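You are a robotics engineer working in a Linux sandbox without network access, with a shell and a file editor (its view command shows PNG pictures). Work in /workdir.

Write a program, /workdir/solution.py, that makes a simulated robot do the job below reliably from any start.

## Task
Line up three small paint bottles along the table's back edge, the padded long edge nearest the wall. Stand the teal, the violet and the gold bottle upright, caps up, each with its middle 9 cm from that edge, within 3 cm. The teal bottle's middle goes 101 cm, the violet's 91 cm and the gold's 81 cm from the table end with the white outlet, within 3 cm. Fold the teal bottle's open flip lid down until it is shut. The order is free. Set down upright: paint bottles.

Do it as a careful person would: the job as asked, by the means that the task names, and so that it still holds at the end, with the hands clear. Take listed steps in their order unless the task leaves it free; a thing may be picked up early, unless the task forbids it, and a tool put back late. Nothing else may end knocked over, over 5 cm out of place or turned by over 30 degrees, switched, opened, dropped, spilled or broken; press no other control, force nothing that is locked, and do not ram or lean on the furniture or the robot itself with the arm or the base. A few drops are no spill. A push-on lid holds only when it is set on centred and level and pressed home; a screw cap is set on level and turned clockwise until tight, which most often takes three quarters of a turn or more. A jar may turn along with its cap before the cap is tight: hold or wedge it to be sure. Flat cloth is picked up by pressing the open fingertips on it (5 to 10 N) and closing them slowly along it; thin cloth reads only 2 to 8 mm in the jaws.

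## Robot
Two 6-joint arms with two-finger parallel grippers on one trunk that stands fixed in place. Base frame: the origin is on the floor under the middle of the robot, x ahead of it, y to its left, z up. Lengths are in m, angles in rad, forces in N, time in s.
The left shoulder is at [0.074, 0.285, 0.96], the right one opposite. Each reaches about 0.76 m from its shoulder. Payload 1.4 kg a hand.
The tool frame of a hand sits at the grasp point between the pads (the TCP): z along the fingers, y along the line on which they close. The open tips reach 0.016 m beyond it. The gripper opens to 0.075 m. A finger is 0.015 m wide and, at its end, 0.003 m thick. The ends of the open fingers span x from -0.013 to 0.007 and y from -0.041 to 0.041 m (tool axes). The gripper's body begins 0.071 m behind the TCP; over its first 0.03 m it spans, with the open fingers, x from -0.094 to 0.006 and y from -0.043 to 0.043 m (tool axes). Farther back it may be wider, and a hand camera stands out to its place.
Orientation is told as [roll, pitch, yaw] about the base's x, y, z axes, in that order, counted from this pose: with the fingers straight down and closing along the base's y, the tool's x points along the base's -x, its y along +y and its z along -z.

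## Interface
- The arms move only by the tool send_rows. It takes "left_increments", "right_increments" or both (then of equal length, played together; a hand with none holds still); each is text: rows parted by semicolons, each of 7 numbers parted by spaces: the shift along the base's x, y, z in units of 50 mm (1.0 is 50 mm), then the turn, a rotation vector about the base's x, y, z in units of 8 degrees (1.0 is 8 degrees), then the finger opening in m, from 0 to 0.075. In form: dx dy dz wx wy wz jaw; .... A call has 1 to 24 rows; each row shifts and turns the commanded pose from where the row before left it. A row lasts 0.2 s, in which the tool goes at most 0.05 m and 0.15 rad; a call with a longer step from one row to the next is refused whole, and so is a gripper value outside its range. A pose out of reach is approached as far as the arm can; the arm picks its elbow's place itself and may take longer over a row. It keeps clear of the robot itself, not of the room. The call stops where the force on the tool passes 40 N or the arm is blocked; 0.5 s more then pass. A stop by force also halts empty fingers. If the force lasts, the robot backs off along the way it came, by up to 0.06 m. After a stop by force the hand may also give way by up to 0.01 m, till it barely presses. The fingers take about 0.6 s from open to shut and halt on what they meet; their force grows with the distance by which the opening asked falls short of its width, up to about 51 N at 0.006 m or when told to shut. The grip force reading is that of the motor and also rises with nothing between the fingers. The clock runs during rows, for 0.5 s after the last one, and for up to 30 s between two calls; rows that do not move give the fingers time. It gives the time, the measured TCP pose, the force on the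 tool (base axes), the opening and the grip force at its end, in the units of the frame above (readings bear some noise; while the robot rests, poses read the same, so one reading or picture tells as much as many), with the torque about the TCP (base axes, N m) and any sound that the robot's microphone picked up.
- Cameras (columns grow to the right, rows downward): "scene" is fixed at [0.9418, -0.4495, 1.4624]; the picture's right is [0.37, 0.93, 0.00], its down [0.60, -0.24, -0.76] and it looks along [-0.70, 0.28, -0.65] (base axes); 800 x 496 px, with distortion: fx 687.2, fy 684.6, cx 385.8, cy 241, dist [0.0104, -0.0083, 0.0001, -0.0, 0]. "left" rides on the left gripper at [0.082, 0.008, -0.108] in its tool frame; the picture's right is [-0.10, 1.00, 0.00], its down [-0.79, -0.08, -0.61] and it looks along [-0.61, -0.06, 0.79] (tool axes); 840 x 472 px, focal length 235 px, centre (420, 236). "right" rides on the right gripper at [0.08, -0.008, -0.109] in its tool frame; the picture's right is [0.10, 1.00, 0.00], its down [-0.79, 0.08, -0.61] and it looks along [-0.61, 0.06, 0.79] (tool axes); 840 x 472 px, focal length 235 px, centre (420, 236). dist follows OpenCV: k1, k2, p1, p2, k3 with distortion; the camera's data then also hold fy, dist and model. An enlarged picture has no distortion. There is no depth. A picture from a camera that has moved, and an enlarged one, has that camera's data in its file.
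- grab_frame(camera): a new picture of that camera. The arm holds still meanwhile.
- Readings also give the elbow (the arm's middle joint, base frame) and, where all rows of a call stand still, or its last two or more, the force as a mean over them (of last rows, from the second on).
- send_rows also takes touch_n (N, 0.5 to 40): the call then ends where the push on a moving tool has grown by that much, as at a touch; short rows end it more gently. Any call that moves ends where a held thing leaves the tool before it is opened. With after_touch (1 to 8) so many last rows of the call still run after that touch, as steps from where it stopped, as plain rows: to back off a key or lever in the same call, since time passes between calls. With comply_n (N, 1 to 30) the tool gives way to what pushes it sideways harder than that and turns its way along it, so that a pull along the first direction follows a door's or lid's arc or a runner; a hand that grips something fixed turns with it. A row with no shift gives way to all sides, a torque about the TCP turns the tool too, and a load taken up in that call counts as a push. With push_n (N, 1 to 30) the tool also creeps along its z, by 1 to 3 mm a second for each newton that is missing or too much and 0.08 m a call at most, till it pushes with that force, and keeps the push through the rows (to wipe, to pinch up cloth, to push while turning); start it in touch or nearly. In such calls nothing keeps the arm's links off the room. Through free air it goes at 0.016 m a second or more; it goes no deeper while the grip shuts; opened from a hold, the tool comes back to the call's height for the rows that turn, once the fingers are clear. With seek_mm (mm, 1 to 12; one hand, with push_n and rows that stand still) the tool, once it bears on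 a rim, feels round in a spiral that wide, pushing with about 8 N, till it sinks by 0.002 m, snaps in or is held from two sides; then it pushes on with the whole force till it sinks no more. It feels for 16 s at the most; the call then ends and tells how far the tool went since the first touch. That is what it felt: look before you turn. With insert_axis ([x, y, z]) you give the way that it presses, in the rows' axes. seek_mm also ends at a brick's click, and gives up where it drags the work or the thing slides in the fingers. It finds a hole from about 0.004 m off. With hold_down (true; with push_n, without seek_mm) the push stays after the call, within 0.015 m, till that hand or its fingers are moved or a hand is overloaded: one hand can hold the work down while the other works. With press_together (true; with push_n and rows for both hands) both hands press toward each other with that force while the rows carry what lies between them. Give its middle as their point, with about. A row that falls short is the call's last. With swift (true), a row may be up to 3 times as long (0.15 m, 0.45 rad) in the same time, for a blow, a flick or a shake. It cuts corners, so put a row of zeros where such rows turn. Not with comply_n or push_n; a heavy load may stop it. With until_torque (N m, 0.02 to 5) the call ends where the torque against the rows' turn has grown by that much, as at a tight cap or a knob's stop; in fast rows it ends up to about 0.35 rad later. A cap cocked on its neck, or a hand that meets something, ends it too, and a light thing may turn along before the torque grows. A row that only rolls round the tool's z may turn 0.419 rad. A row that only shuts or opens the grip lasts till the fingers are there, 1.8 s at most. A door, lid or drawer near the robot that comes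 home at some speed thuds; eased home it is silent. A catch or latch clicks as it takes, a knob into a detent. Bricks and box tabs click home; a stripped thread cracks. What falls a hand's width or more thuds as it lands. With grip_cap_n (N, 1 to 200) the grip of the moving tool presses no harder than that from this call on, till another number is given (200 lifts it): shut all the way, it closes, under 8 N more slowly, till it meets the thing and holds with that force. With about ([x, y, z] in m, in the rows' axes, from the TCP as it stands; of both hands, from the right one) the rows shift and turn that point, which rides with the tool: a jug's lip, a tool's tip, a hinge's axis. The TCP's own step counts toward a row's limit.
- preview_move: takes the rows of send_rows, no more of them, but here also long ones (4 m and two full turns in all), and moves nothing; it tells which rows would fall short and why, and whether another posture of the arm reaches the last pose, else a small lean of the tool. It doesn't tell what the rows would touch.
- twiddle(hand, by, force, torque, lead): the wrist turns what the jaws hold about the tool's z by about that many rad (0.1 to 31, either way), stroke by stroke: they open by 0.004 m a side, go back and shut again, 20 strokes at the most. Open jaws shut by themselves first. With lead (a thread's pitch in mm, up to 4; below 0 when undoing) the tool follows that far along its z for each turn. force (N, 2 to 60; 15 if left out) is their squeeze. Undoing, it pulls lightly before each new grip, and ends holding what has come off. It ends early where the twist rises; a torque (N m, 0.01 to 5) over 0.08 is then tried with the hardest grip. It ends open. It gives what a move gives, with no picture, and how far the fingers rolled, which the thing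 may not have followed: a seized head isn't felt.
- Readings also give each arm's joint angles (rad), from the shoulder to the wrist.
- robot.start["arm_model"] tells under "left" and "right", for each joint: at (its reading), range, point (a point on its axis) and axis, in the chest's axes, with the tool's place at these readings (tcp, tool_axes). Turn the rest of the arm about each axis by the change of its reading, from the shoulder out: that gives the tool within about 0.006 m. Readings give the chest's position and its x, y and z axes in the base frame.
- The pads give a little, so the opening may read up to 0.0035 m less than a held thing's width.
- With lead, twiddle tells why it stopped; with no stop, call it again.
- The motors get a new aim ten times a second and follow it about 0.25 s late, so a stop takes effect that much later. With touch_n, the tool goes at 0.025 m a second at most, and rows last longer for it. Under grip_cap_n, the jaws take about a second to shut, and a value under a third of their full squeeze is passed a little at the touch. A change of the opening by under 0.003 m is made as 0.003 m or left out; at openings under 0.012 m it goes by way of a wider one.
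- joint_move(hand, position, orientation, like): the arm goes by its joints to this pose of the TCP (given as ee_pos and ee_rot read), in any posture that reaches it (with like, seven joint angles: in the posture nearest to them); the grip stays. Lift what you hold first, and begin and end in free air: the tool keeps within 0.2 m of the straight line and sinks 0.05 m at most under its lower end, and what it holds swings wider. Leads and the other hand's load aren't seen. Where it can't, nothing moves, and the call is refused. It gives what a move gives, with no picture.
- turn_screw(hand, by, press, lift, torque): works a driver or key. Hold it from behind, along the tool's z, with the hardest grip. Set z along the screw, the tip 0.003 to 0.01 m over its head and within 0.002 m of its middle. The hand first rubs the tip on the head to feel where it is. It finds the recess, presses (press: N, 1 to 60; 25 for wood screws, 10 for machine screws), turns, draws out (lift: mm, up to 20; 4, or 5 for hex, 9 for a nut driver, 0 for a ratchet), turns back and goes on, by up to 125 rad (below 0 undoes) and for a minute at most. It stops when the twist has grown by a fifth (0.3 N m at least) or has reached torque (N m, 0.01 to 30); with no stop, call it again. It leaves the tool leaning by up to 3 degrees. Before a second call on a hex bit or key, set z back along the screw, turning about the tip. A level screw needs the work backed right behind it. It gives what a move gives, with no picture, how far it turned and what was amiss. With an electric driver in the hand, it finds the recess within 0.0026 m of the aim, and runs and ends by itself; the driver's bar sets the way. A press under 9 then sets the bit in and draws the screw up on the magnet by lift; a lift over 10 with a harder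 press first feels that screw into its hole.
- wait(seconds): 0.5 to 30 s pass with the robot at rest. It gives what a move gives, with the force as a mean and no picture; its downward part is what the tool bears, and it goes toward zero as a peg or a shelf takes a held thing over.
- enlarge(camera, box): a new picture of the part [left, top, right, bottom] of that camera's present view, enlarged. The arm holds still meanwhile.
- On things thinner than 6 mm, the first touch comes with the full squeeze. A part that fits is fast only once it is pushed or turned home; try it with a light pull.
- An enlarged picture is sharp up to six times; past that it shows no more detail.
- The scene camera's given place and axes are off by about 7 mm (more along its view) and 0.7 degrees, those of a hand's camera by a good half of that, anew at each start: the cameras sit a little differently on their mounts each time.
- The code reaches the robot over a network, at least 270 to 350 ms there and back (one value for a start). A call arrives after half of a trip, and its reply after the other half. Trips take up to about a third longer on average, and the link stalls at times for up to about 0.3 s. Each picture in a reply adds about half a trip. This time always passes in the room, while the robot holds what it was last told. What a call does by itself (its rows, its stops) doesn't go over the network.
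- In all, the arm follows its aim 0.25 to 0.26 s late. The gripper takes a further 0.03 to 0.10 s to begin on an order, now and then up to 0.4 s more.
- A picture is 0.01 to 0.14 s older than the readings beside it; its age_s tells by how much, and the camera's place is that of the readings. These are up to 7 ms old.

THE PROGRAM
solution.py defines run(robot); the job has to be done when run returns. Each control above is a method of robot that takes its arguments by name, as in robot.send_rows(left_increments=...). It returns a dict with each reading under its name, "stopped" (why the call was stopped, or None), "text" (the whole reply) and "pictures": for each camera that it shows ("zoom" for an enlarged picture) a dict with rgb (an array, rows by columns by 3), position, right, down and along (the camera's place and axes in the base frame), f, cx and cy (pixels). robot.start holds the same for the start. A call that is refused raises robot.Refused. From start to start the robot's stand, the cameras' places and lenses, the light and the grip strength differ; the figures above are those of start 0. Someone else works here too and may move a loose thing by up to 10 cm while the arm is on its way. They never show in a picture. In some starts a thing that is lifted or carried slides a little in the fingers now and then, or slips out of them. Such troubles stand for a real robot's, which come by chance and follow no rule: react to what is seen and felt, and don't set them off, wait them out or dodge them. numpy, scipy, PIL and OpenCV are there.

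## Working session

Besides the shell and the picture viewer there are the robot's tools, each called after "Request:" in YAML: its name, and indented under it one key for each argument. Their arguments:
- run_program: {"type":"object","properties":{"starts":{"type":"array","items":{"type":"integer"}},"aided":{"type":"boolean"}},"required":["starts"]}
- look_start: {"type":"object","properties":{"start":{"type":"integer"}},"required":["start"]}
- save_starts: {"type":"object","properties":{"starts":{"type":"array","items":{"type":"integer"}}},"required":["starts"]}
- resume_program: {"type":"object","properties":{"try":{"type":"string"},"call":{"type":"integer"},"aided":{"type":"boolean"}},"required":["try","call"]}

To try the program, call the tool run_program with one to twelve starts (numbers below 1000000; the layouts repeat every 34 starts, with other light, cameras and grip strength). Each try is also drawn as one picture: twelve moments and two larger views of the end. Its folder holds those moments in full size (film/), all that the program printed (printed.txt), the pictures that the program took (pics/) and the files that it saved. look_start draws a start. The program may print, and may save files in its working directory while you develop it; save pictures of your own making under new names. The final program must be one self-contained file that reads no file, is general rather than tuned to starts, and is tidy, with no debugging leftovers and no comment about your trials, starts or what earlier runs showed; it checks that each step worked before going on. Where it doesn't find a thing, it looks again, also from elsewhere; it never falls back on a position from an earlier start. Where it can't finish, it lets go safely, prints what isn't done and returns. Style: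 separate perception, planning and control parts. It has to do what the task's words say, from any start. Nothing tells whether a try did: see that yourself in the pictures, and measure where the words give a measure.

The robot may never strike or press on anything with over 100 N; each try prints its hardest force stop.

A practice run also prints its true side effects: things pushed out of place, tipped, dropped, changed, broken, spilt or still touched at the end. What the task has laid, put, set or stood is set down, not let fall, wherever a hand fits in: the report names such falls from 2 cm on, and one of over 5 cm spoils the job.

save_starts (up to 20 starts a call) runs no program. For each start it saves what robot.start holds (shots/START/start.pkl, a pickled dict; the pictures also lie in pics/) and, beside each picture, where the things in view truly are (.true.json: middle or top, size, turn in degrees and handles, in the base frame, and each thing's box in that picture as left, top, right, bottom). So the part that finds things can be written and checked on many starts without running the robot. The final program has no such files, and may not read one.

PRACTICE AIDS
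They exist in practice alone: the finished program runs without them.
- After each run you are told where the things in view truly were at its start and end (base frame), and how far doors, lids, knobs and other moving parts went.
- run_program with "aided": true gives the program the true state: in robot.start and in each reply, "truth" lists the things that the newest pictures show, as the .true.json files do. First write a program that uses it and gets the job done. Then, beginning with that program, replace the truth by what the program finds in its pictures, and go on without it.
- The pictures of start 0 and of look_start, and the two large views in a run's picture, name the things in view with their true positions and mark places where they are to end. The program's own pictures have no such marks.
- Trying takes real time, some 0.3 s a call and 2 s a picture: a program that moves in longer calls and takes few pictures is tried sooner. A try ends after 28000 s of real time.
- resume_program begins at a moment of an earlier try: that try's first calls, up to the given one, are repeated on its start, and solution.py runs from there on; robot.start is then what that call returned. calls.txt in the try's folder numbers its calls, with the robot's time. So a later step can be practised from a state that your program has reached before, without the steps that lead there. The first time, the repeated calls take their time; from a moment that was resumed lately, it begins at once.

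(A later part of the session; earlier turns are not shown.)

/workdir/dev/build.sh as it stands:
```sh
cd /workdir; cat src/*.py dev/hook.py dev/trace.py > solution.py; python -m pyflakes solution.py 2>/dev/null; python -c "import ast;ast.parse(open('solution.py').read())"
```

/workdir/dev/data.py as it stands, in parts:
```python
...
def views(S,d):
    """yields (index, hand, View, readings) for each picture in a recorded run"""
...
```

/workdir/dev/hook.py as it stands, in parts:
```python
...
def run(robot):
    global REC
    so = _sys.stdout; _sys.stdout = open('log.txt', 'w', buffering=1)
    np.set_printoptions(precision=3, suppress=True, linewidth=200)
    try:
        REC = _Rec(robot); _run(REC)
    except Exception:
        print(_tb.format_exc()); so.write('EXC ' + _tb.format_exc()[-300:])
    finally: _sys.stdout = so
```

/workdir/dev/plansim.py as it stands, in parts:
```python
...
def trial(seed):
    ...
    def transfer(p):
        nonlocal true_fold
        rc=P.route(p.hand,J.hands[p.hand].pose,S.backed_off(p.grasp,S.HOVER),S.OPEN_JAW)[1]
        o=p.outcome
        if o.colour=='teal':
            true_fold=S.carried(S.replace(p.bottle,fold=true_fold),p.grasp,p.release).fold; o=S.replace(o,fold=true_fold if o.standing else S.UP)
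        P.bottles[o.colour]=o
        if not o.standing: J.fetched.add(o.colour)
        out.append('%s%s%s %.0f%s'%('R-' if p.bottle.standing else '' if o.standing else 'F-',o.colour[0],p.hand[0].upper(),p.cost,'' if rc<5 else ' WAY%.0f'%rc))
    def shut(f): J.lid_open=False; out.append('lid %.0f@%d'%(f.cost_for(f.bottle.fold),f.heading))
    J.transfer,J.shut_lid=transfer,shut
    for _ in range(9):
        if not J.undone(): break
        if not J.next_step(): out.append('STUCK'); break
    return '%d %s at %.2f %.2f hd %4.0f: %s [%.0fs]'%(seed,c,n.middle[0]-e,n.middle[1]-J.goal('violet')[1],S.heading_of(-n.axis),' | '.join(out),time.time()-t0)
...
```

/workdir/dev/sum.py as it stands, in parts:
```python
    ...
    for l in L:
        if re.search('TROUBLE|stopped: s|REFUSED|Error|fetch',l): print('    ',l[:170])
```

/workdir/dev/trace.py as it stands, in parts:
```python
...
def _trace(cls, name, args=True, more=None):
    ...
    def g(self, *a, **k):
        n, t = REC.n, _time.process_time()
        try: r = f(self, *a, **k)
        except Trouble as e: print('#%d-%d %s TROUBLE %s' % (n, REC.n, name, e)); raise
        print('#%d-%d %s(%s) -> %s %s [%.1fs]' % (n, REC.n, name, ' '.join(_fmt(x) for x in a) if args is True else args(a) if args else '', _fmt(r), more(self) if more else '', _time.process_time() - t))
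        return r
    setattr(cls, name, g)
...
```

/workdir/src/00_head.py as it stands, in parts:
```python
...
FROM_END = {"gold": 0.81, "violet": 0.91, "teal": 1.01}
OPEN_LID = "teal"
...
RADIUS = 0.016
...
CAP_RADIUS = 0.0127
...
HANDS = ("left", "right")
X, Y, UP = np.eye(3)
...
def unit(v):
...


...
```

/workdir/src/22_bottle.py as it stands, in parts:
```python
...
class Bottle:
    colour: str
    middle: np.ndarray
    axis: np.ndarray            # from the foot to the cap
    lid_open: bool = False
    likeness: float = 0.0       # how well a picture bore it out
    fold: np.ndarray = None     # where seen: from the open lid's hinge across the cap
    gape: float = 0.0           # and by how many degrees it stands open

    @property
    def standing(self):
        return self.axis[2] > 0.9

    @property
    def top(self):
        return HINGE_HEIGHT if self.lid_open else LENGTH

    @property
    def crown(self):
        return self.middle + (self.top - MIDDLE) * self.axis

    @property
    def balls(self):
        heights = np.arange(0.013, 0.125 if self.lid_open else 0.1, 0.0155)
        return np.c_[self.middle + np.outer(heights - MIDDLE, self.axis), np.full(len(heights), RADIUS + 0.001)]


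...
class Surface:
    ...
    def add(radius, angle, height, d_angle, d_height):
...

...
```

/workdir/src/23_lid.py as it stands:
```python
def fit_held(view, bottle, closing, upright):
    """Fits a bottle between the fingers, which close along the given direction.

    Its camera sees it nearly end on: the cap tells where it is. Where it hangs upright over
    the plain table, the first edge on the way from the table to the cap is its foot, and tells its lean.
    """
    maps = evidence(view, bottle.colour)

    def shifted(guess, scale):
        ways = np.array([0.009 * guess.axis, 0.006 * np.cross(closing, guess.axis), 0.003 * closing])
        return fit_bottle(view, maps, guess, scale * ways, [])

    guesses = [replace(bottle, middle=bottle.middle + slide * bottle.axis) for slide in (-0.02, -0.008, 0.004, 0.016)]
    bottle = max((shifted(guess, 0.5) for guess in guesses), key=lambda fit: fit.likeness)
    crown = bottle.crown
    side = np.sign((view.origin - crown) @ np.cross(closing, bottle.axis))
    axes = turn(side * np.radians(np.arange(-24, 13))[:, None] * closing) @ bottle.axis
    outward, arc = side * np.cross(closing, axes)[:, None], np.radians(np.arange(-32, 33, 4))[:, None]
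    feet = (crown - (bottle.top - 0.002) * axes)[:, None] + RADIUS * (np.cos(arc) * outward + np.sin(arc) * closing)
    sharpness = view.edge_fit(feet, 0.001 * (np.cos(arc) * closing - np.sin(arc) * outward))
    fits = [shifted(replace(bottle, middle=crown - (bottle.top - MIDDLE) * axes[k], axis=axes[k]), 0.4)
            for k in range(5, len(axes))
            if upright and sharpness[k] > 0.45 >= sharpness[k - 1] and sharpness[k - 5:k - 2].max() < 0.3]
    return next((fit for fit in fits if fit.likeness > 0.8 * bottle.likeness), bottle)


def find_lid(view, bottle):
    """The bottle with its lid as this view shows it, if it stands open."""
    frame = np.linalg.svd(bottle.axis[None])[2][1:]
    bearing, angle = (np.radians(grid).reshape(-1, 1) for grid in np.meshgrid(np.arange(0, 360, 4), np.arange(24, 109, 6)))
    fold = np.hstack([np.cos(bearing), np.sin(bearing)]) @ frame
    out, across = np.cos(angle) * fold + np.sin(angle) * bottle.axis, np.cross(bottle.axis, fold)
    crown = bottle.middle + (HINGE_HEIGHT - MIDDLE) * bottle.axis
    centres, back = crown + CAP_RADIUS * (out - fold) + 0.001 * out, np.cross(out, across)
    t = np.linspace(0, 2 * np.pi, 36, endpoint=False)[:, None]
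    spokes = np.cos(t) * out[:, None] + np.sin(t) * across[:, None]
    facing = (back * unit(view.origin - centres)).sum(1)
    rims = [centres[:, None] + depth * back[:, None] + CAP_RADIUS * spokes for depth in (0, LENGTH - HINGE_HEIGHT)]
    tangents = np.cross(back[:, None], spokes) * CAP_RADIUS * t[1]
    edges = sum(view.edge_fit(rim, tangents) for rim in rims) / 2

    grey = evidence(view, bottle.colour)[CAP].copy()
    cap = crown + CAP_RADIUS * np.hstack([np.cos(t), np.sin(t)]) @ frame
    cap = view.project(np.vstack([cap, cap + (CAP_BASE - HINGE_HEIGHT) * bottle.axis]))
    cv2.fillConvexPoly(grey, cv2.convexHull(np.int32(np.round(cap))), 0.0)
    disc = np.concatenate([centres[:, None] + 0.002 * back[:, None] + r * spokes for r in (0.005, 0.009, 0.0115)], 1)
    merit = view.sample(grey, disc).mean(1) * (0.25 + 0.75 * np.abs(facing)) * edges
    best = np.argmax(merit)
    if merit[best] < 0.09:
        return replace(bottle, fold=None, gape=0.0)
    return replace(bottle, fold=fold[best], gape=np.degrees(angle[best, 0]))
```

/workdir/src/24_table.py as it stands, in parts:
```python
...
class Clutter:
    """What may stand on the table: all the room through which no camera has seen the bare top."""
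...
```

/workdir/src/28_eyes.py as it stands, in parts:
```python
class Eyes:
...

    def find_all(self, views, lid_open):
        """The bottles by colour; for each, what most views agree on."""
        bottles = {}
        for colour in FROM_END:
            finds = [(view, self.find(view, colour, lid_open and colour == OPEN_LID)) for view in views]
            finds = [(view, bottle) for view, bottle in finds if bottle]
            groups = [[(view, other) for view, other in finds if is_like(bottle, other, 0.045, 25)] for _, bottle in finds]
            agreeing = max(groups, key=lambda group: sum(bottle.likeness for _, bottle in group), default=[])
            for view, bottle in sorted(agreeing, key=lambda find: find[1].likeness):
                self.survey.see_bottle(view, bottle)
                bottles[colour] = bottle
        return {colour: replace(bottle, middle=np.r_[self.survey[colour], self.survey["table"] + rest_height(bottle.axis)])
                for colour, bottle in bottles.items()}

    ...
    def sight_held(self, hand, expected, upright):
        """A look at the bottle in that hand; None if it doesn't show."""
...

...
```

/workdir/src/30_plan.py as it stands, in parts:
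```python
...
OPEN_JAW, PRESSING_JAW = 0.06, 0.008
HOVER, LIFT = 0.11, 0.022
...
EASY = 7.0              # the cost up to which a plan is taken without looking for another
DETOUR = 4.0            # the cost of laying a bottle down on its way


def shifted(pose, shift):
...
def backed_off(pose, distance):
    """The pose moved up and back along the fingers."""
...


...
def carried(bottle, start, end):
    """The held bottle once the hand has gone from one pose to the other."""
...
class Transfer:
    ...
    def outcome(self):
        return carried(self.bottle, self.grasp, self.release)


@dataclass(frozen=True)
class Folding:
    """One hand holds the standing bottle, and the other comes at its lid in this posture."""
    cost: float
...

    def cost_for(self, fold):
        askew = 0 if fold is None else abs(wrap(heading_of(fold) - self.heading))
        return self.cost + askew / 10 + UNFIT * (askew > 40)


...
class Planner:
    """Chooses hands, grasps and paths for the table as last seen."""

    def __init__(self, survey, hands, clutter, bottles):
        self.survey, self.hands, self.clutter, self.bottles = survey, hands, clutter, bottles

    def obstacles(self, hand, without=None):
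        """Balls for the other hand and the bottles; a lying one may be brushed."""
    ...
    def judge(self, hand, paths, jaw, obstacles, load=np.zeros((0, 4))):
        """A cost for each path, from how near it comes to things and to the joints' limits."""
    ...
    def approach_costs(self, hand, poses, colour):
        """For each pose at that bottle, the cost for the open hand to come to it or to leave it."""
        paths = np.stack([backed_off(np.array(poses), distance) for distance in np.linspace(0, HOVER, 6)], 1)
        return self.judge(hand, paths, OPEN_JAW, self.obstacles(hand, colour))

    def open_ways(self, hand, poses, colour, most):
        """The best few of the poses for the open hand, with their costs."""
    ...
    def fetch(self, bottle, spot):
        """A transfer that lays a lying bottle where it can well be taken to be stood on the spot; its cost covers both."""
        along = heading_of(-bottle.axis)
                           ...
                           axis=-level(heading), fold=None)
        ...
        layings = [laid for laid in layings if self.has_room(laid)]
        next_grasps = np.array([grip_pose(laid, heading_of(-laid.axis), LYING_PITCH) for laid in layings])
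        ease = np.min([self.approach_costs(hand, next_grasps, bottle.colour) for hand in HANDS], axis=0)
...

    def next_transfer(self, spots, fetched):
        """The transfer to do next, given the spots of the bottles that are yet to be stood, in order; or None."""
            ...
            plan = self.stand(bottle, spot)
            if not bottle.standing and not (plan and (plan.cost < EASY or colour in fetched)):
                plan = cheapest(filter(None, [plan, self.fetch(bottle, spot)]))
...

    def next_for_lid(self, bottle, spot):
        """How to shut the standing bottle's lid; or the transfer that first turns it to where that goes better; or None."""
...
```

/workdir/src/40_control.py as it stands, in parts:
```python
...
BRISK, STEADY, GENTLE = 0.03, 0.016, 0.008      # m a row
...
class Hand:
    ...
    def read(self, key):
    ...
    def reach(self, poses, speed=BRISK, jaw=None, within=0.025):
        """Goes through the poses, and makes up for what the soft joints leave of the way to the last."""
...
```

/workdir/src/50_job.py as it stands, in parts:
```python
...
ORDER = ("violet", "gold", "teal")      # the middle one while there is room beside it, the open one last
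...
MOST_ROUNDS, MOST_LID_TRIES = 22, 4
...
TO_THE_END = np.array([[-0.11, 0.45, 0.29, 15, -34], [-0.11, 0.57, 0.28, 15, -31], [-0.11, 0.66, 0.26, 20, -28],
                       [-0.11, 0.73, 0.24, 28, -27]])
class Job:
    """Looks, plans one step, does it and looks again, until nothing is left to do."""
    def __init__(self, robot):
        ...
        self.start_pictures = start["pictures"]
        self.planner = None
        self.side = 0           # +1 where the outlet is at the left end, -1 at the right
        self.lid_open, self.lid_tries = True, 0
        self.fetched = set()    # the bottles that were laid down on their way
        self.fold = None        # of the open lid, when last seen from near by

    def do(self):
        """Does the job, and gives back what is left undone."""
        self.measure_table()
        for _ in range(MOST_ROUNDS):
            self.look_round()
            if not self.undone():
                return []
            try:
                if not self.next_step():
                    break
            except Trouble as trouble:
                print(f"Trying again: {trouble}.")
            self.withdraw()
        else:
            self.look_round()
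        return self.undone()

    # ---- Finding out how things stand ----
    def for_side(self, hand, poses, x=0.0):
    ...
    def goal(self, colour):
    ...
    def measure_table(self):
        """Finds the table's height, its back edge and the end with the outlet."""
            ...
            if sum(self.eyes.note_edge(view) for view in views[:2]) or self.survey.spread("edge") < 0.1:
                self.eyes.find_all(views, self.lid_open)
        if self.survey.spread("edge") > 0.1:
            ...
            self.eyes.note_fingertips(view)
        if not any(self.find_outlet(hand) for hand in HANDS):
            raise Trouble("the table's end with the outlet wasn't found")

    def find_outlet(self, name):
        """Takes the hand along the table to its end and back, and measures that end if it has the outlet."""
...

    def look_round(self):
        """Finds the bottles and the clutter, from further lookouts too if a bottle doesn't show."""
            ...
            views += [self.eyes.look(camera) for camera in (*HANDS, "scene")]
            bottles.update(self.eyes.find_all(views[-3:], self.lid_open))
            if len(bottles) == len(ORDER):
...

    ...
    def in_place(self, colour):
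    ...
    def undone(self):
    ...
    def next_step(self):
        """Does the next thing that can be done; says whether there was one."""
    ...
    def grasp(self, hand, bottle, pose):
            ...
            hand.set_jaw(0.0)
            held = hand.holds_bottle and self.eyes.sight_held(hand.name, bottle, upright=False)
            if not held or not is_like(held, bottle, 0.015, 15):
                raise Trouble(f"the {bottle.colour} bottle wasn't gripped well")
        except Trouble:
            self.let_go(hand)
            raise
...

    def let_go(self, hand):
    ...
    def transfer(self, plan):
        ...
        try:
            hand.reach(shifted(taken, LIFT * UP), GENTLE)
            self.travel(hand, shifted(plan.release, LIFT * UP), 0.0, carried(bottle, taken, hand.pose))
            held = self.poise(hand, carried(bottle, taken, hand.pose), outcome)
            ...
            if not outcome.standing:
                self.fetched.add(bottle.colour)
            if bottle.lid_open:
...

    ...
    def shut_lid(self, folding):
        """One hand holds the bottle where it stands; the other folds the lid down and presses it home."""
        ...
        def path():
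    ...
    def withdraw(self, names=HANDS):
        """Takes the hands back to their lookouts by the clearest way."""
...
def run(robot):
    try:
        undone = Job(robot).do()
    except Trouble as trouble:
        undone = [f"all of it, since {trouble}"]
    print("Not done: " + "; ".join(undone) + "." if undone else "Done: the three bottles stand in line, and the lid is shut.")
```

```bash
cd /workdir && cat > /tmp/ed.py <<'E'
def sub(f,a,b):
    f='/workdir/src/'+f
    s=open(f).read(); assert s.count(a)==1,(f,a,s.count(a)); open(f,'w').write(s.replace(a,b))
E
python - <<'E'
import sys; sys.path.insert(0,'/tmp')
from ed import sub
sub('23_lid.py','''    """The bottle with its lid as this view shows it, if it stands open."""''','''    """The bottle with its lid as this view shows it, where it clearly stands open."""''')
sub('23_lid.py','''    if merit[best] < 0.09:
        return replace(bottle, fold=None, gape=0.0)
    return replace(bottle, fold=fold[best], gape=np.degrees(angle[best, 0]))
''','''    if merit[best] > 0.14:
        return replace(bottle, fold=fold[best], gape=np.degrees(angle[best, 0]))
    return replace(bottle, fold=None if bottle.fold is None else unit(frame @ bottle.fold) @ frame, gape=0.0)
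''')
sub('23_lid.py','for slide in (-0.02, -0.008, 0.004, 0.016)]','for slide in np.arange(-0.032, 0.017, 0.012)]')
sub('22_bottle.py','''    fold: np.ndarray = None     # where seen: from the open lid's hinge across the cap
    gape: float = 0.0           # and by how many degrees it stands open''','''    fold: np.ndarray = None     # where known: from the open lid's hinge across the cap
    gape: float = 0.0           # where seen: by how many degrees the lid stands open''')
sub('28_eyes.py','''    def find_all(self, views, lid_open):
        """The bottles by colour; for each, what most views agree on."""
        bottles = {}
        for colour in FROM_END:''','''    def find_all(self, views, colours, lid_open):
        """Those of these bottles that show, by colour; for each, what most views agree on."""
        bottles = {}
        for colour in colours:''')
sub('40_control.py','''    @property
    def holds_bottle(self):
        return self.jaw == 0 and abs(self.read("grip_width") - (2 * RADIUS - 0.0005)) < 0.0035
''','''    @property
    def holds_bottle(self):
        """Whether it holds a bottle at all, be it only by the cap."""
        return self.jaw == 0 and CAP_RADIUS < self.read("grip_width") < 2 * RADIUS + 0.008

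    @property
    def holds_body(self):
        return self.jaw == 0 and abs(self.read("grip_width") - (2 * RADIUS - 0.0005)) < 0.0035
''')
sub('50_job.py','held = hand.holds_bottle and self.eyes.sight_held(hand.name, bottle, upright=False)','held = hand.holds_body and self.eyes.sight_held(hand.name, bottle, upright=False)')
sub('50_job.py','self.eyes.find_all(views, self.lid_open)','self.eyes.find_all(views, ORDER, self.lid_open)')
sub('50_job.py','bottles.update(self.eyes.find_all(views[-3:], self.lid_open))','bottles.update(self.eyes.find_all(views[-3:], [colour for colour in ORDER if colour not in bottles], self.lid_open))')
sub('50_job.py','hand.reach(shifted(taken, LIFT * UP), GENTLE)\n            self.travel','hand.reach(shifted(taken, LIFT * UP), GENTLE, within=0.008)\n            self.travel')
sub('30_plan.py','''        next_grasps = np.array(''','''        if not layings:
            return None
        next_grasps = np.array(''')
E
grep -n "TO_THE_END" -r src; python dev/sum.py 019 | head -20; grep -n "find_end" runs/019_start1/log.txt runs/019_start3/log.txt runs/019_start8/log.txt runs/019_start9/log.txt runs/019_start10/log.txt runs/019_start11/log.txt
```

```text
src/50_job.py:15:TO_THE_END = np.array([[-0.11, 0.45, 0.29, 15, -34], [-0.11, 0.57, 0.28, 15, -31], [-0.11, 0.66, 0.26, 20, -28],
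src/50_job.py:81:        way = self.for_side(name, TO_THE_END, self.survey["edge"])
019_start1 156 calls; heard [('click', 142, 10.4)] | Done: the three bottles stand in line, and the lid is shut.
     #68-68 fetch(teal) -> <T 0.6 right teal [  0.541  -0.161   0.779   2.104 -40.   ] -> [  0.454  -0.132   0.779 -35.    -40.   ]>  [16.5s]
019_start10 562 calls; heard [] | Not done: the teal bottle doesn't stand in its place; the teal lid isn
     #69-69 fetch(teal) -> <T 0.7 right teal [  0.54   -0.162   0.781   2.639 -40.   ] -> [  0.453  -0.213   0.781 -35.    -40.   ]>  [12.3s]
     #89-89 fetch(teal) -> <T 0.5 right teal [  0.454  -0.212   0.781 -33.935 -25.   ] -> [  0.453  -0.213   0.781 -35.    -25.   ]>  [12.7s]
     #115-115 fetch(teal) -> <T 0.5 right teal [  0.463  -0.208   0.781 -35.142 -25.   ] -> [  0.452  -0.213   0.781 -35.    -25.   ]>  [12.8s]
     #140-140 fetch(teal) -> <T 0.5 right teal [  0.457  -0.21    0.781 -36.032 -25.   ] -> [  0.452  -0.212   0.781 -35.    -25.   ]>  [10.3s]
     #165-165 fetch(teal) -> <T 0.5 right teal [  0.46   -0.211   0.781 -35.574 -25.   ] -> [  0.452  -0.212   0.781 -35.    -25.   ]>  [9.9s]
     #190-190 fetch(teal) -> <T 0.5 right teal [  0.46   -0.21    0.781 -35.46  -25.   ] -> [  0.452  -0.212   0.781 -35.    -25.   ]>  [9.1s]
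     #215-215 fetch(teal) -> <T 0.5 right teal [  0.457  -0.212   0.781 -35.787 -25.   ] -> [  0.452  -0.212   0.781 -35.    -25.   ]>  [7.8s]
     #236-236 fetch(teal) -> <T 0.5 right teal [  0.457  -0.21    0.781 -35.555 -25.   ] -> [  0.452  -0.212   0.781 -35.    -25.   ]>  [9.5s]
     #258-258 fetch(teal) -> <T 0.5 right teal [  0.456  -0.213   0.781 -34.761 -25.   ] -> [  0.452  -0.212   0.781 -35.    -25.   ]>  [9.5s]
     #284-284 fetch(teal) -> <T 0.5 right teal [  0.46   -0.211   0.781 -35.494 -25.   ] -> [  0.452  -0.212   0.781 -35.    -25.   ]>  [9.3s]
     #305-305 fetch(teal) -> <T 0.5 right teal [  0.458  -0.209   0.781 -35.589 -25.   ] -> [  0.452  -0.212   0.781 -35.    -25.   ]>  [8.5s]
     #330-330 fetch(teal) -> <T 0.5 right teal [  0.457  -0.212   0.781 -35.851 -25.   ] -> [  0.452  -0.212   0.781 -35.    -25.   ]>  [8.8s]
     #356-356 fetch(teal) -> <T 0.5 right teal [  0.459  -0.212   0.781 -35.831 -25.   ] -> [  0.452  -0.212   0.781 -35.    -25.   ]>  [9.7s]
     #381-381 fetch(teal) -> <T 0.5 right teal [  0.457  -0.211   0.781 -35.64  -25.   ] -> [  0.452  -0.212   0.781 -35.    -25.   ]>  [9.4s]
     #406-406 fetch(teal) -> <T 0.5 right teal [  0.459  -0.212   0.781 -35.156 -25.   ] -> [  0.452  -0.212   0.781 -35.    -25.   ]>  [9.6s]
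     #432-432 fetch(teal) -> <T 0.5 right teal [  0.456  -0.214   0.781 -35.826 -25.   ] -> [  0.452  -0.212   0.781 -35.    -25.   ]>  [9.0s]
     #458-458 fetch(teal) -> <T 0.5 right teal [  0.461  -0.209   0.781 -35.489 -25.   ] -> [  0.452  -0.212   0.781 -35.    -25.   ]>  [10.6s]
runs/019_start1/log.txt:10:#11-11 find_end(view:left 1) -> [-0.9133 True]  [0.0s]
runs/019_start1/log.txt:12:#13-13 find_end(view:left 1) -> [-0.9119 True]  [0.0s]
runs/019_start1/log.txt:14:#15-15 find_end(view:left 1) -> [-0.9133 True]  [0.0s]
runs/019_start3/log.txt:10:#11-11 find_end(view:left 1) -> [-0.8580 True]  [0.0s]
runs/019_start3/log.txt:12:#13-13 find_end(view:left 1) -> [-0.8582 True]  [0.0s]
runs/019_start3/log.txt:14:#15-15 find_end(view:left 1) -> [-0.8588 True]  [0.0s]
runs/019_start8/log.txt:10:#11-11 find_end(view:left 1) -> [-0.9091 True]  [0.0s]
runs/019_start8/log.txt:12:#13-13 find_end(view:left 1) -> [-0.9079 True]  [0.0s]
runs/019_start8/log.txt:14:#15-15 find_end(view:left 1) -> [-0.9089 True]  [0.0s]
runs/019_start9/log.txt:10:#11-11 find_end(view:left 1) -> [-0.8611 True]  [0.0s]
runs/019_start9/log.txt:12:#13-13 find_end(view:left 1) -> [-0.8607 True]  [0.0s]
runs/019_start9/log.txt:14:#15-15 find_end(view:left 1) -> [-0.8609 True]  [0.0s]
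runs/019_start10/log.txt:10:#11-11 find_end(view:left 1) -> [-0.9130 True]  [0.0s]
runs/019_start10/log.txt:12:#13-13 find_end(view:left 1) -> [-0.9120 True]  [0.0s]
runs/019_start10/log.txt:14:#15-15 find_end(view:left 1) -> [-0.9115 True]  [0.0s]
runs/019_start11/log.txt:10:#11-11 find_end(view:left 1) -> [-0.9083 True]  [0.0s]
runs/019_start11/log.txt:12:#13-13 find_end(view:left 1) -> [-0.9077 True]  [0.0s]
runs/019_start11/log.txt:14:#15-15 find_end(view:left 1) -> [-0.9108 True]  [0.0s]
```

```bash
cd /workdir && python - <<'E'
import sys; sys.path.insert(0,'/tmp')
from ed import sub
sub('30_plan.py','''DETOUR = 4.0            # the cost of laying a bottle down on its way
''','''DETOUR = 4.0            # the cost of laying a bottle down on its way
REPEAT = 2.0            # the cost of a pose for each step that has failed with it
''')
sub('30_plan.py','''    def __init__(self, survey, hands, clutter, bottles):
        self.survey, self.hands, self.clutter, self.bottles = survey, hands, clutter, bottles
''','''    def __init__(self, survey, hands, clutter, bottles, failures):
        self.survey, self.hands, self.clutter, self.bottles, self.failures = survey, hands, clutter, bottles, failures
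''')
sub('30_plan.py','''        paths = np.stack([backed_off(np.array(poses), distance) for distance in np.linspace(0, HOVER, 6)], 1)
        return self.judge(hand, paths, OPEN_JAW, self.obstacles(hand, colour))
''','''        paths = np.stack([backed_off(np.array(poses), distance) for distance in np.linspace(0, HOVER, 6)], 1)
        repeats = sum((np.abs(paths[:, 0] - pose) < [0.015, 0.015, 0.015, 15, 10]).all(1) for pose in self.failures[hand])
        return self.judge(hand, paths, OPEN_JAW, self.obstacles(hand, colour)) + REPEAT * repeats
''')
sub('30_plan.py','''        return carried(self.bottle, self.grasp, self.release)
''','''        return carried(self.bottle, self.grasp, self.release)

    @property
    def poses(self):
        return [(self.hand, self.grasp), (self.hand, self.release)]
''')
sub('30_plan.py','''    def cost_for(self, fold):''','''    @property
    def poses(self):
        return [(self.holder, self.hold)]

    def cost_for(self, fold):''')
sub('50_job.py','''        self.fold = None        # of the open lid, when last seen from near by
''','''        self.fold = None        # of the open lid, when last seen from near by
        self.failures = {hand: [] for hand in HANDS}    # the poses of steps that have failed
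''')
sub('50_job.py','''        """Does the job, and gives back what is left undone."""
        self.measure_table()
        for _ in range(MOST_ROUNDS):
            self.look_round()
            if not self.undone():
                return []
            try:
                if not self.next_step():
                    break
            except Trouble as trouble:
                print(f"Trying again: {trouble}.")
            self.withdraw()
        else:
            self.look_round()
        return self.undone()
''','''        self.measure_table()
        self.look_round()
        for _ in range(MOST_ROUNDS):
            if not self.undone():
                return
            step = self.next_step()
            if step:
                self.attempt(step)
                self.withdraw()
            self.look_round(from_everywhere=not step)
''')
sub('50_job.py','''        if not any(self.find_outlet(hand) for hand in HANDS):''','''        if not any(self.find_outlet(hand, lower) for lower in (0.0, 0.03) for hand in HANDS):''')
sub('50_job.py','''    def find_outlet(self, name):''','''    def find_outlet(self, name, lower):''')
sub('50_job.py','''        way = self.for_side(name, TO_THE_END, self.survey["edge"])''','''        way = self.for_side(name, shifted(TO_THE_END, -lower * UP), self.survey["edge"])''')
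E
sed -n 95,150p src/50_job.py
```

```text
        """Finds the bottles and the clutter, from further lookouts too if a bottle doesn't show."""
        views, bottles = [], {}
        for k, lookout in enumerate(LOOKOUTS):
            for name, hand in self.hands.items() if k else ():
                hand.move(self.for_side(name, lookout))
            views += [self.eyes.look(camera) for camera in (*HANDS, "scene")]
            bottles.update(self.eyes.find_all(views[-3:], [colour for colour in ORDER if colour not in bottles], self.lid_open))
            if len(bottles) == len(ORDER):
                break
        for name, hand in self.hands.items() if k else ():
            hand.move(self.for_side(name, LOOKOUTS[0]))
        if self.lid_open and OPEN_LID in bottles:
            bottles[OPEN_LID] = self.with_lid(bottles[OPEN_LID])
        views = [self.survey.locate(view) for view in views]
        clutter = Clutter(views, self.survey["table"], self.survey["edge"], bottles.values())
        self.planner = Planner(self.survey, self.hands, clutter, bottles)

    def with_lid(self, bottle):
        """The open bottle with the way its lid folds: as last seen, or else, lying, with the heavy lid beneath."""
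        if not bottle.standing:
            return replace(bottle, fold=UP)
        return replace(bottle, fold=self.fold)

    def in_place(self, colour):
        bottle = self.planner.bottles.get(colour)
        return bool(bottle) and bottle.standing and np.linalg.norm((bottle.middle - self.goal(colour))[:2]) < NEAR_ENOUGH

    def undone(self):
        things = [f"the {colour} bottle " + ("doesn't stand in its place" if colour in self.planner.bottles else "wasn't found")
                  for colour in ORDER if not self.in_place(colour)]
        return things + [f"the {OPEN_LID} lid isn't shut"] * self.lid_open

    # ---- Choosing the next step ----

    def next_step(self):
        """Does the next thing that can be done; says whether there was one."""
        planner = self.planner
        plan = planner.next_transfer({c: self.goal(c) for c in ORDER if c in planner.bottles and not self.in_place(c)}, self.fetched)
        if not plan and self.lid_open and self.lid_tries < MOST_LID_TRIES and self.in_place(OPEN_LID):
            plan = planner.next_for_lid(planner.bottles[OPEN_LID], self.goal(OPEN_LID))
        if isinstance(plan, Folding):
            self.shut_lid(plan)
        elif plan:
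            self.transfer(plan)
        return bool(plan)

    # ---- Steps ----

    def travel(self, hand, pose, jaw, held=None):
        path, cost = self.planner.route(hand.name, hand.pose, pose, jaw, held)
        if cost >= UNFIT:
            raise Trouble(f"the {hand.name} hand has no clear way")
        hand.reach(path[1:], STEADY if held else BRISK, jaw)

    def grasp(self, hand, bottle, pose):
        """Takes hold of the bottle, aiming anew on the way; gives it back as it lies in the hand."""
```

```bash
cd /workdir && cat /tmp/p1.py && python - <<'E'
import sys; sys.path.insert(0,'/tmp')
from ed import sub
sub('30_plan.py','''    def __init__(self, survey, hands, clutter, bottles, failures):
        self.survey, self.hands, self.clutter, self.bottles, self.failures = survey, hands, clutter, bottles, failures
''','''    def __init__(self, survey, hands):
        self.survey, self.hands = survey, hands
        self.clutter, self.bottles = None, {}
        self.fetched = set()                            # the bottles that were laid down on their way
        self.failures = {hand: [] for hand in HANDS}    # the poses of steps that have failed

    def note_failure(self, step):
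        for hand, pose in step.poses:
            self.failures[hand].append(pose)
''')
sub('30_plan.py','def next_transfer(self, spots, fetched):','def next_transfer(self, spots):')
sub('30_plan.py','or colour in fetched)','or colour in self.fetched)')
sub('50_job.py','        self.planner = None\n','        self.planner = Planner(self.survey, self.hands)\n')
sub('50_job.py','        self.fetched = set()    # the bottles that were laid down on their way\n','')
sub('50_job.py','        self.failures = {hand: [] for hand in HANDS}    # the poses of steps that have failed\n','')
sub('50_job.py','''            if not self.undone():
                return
            step = self.next_step()
            if step:
                self.attempt(step)
                self.withdraw()
            self.look_round(from_everywhere=not step)
''','''            step = self.next_step()
            if not step and self.undone():
                self.look_round(thoroughly=True)
                step = self.next_step()
            if not step:
                return
            self.attempt(step)
            self.withdraw()
            self.look_round()
''')
sub('50_job.py','def look_round(self):','def look_round(self, thoroughly=False):')
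sub('50_job.py','''            if len(bottles) == len(ORDER):''','''            if len(bottles) == len(ORDER) and not thoroughly:''')
sub('50_job.py','''        clutter = Clutter(views, self.survey["table"], self.survey["edge"], bottles.values())
        self.planner = Planner(self.survey, self.hands, clutter, bottles)
''','''        self.planner.clutter = Clutter(views, self.survey["table"], self.survey["edge"], bottles.values())
        self.planner.bottles = bottles
''')
sub('50_job.py','''        """Does the next thing that can be done; says whether there was one."""
        planner = self.planner
        plan = planner.next_transfer({c: self.goal(c) for c in ORDER if c in planner.bottles and not self.in_place(c)}, self.fetched)
        if not plan and self.lid_open and self.lid_tries < MOST_LID_TRIES and self.in_place(OPEN_LID):
            plan = planner.next_for_lid(planner.bottles[OPEN_LID], self.goal(OPEN_LID))
        if isinstance(plan, Folding):
            self.shut_lid(plan)
        elif plan:
            self.transfer(plan)
        return bool(plan)

    # ---- Steps ----
''','''        """The next thing that can be done, or None."""
        planner = self.planner
        step = planner.next_transfer({c: self.goal(c) for c in ORDER if c in planner.bottles and not self.in_place(c)})
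        if not step and self.lid_open and self.lid_tries < MOST_LID_TRIES and self.in_place(OPEN_LID):
            step = planner.next_for_lid(planner.bottles[OPEN_LID], self.goal(OPEN_LID))
        return step

    # ---- Steps ----

    def attempt(self, step):
        """Does the step; whatever goes wrong in it, the hands end empty."""
        try:
            if isinstance(step, Folding):
                self.shut_lid(step)
            else:
                self.transfer(step)
        except Exception as trouble:
            print(f"Looking again, since {trouble}.")
            self.planner.note_failure(step)
''')
sub('50_job.py','self.fetched.add(bottle.colour)','self.planner.fetched.add(bottle.colour)')
sub('50_job.py','''        except Trouble:
            self.let_go(hand)''','''        except Exception:
            self.let_go(hand)''')
sub('50_job.py','''        except Trouble:
            self.put_back''','''        except Exception:
            self.put_back''')
sub('50_job.py','''    try:
        undone = Job(robot).do()
    except Trouble as trouble:
        undone = [f"all of it, since {trouble}"]
''','''    job = Job(robot)
    try:
        job.do()
    except Exception as trouble:
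        print(f"Stopping, since {trouble}.")
    undone = job.undone()
''')
s=open('dev/trace.py').read()
s=s.replace("""        except Trouble as e: print('#%d-%d %s TROUBLE %s' % (n, REC.n, name, e)); raise
""","""        except Trouble as e: print('#%d-%d %s TROUBLE %s' % (n, REC.n, name, e)); raise
        except Exception: print('Error', _tb.format_exc()); raise
""")
s+="_trace(Job, 'transfer')\n"
open('dev/trace.py','w').write(s)
s=open('dev/sum.py').read().replace("'TROUBLE|stopped: s|REFUSED|Error|fetch'","'Looking again|stopped: s|REFUSED|Error|fetch'")
open('dev/sum.py','w').write(s)
E
sh dev/build.sh
```

```text
import os; os.environ['OMP_NUM_THREADS']='1'
import sys,time; sys.path.insert(0,'/workdir/dev')
from data import *
S=src('50')
def world(d):
    W=pickle.load(open('/tmp/world_%s.pkl'%d,'rb'))
    class R: start=W['st']
    J=S.Job(R); sv=J.survey; sv.state,sv.doubt=W['state'],W['doubt']; J.hands['left'].readings.update(W['rd']); J.side=1
    Cl=S.Clutter.__new__(S.Clutter); Cl.corner,Cl.distances=W['corner'],W['dist']
    B={k:S.Bottle(**b) for k,b in W['B'].items()}; B['teal']=S.replace(B['teal'],fold=S.UP)
    J.planner=S.Planner(sv,J.hands,Cl,B); return J
def show(p): return p and '%.1f %s grasp %s release %s'%(p.cost,p.hand,p.grasp,p.release)
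if __name__=='__main__':
  for d in('012_start0','012_start5'):
    J=world(d); P=J.planner; sv=J.survey
    for h in S.HANDS:
        L=np.vstack([J.for_side(h,S.LOOKOUTS),J.for_side(h,S.TO_THE_END,sv['edge'])]); a=sv.true_arm(h)
        print(h,J.hands[h].pose,a.inverse(L[:,:3],S.posture(L[:,3],L[:,4]),np.tile(a.home,(len(L),1)),60)[1])
    for c in S.ORDER:
        t=time.time(); p=P.stand(P.bottles[c],J.goal(c)); print(d,c,show(p),'%.1fs'%(time.time()-t))
        if p:
            path,cost=P.route(p.hand,J.hands[p.hand].pose,S.backed_off(p.grasp,S.HOVER),S.OPEN_JAW); print('   to',cost)
            P.bottles[c]=p.outcome
    t=time.time(); F=P.foldings(P.bottles['teal']); fold=P.bottles['teal'].fold; print('fold',S.heading_of(fold),len(F),'%.1fs'%(time.time()-t))
    for f in sorted(F,key=lambda f:f.cost_for(fold))[:4]: print('  ',f.cost,f.cost_for(fold),f.holder,f.hold,f.heading,f.pitch)
```

```bash
cd /workdir && sed -i 's/J.planner=S.Planner(sv,J.hands,Cl,B); return J/J.planner.clutter,J.planner.bottles=Cl,B; return J/' /tmp/p1.py && cp /tmp/p1.py dev/p1.py && python - <<'E'
s=open('/workdir/dev/plansim.py').read()
s=s.replace("J.fetched.add","P.fetched.add").replace("        if not J.next_step(): out.append('STUCK'); break","        st=J.next_step()\n        if not st: out.append('STUCK'); break\n        J.attempt(st)")
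open('/workdir/dev/plansim.py','w').write(s)
E
python dev/plansim.py move 'range(4)'
```

```text
0 teal at 0.16 -0.22 hd   15: tR 1 | lid 5@-115 [1s]
1 gold at 0.27 0.08 hd   -2: vL 1 | gL 4 | tR 1 | lid 5@-115 [3s]
2 teal at 0.27 -0.09 hd  -25: F-tR 100 | tR 1 | lid 5@-115 [6s]
3 teal at 0.16 -0.20 hd  -23: tR 1 | lid 5@-115 [1s]
```

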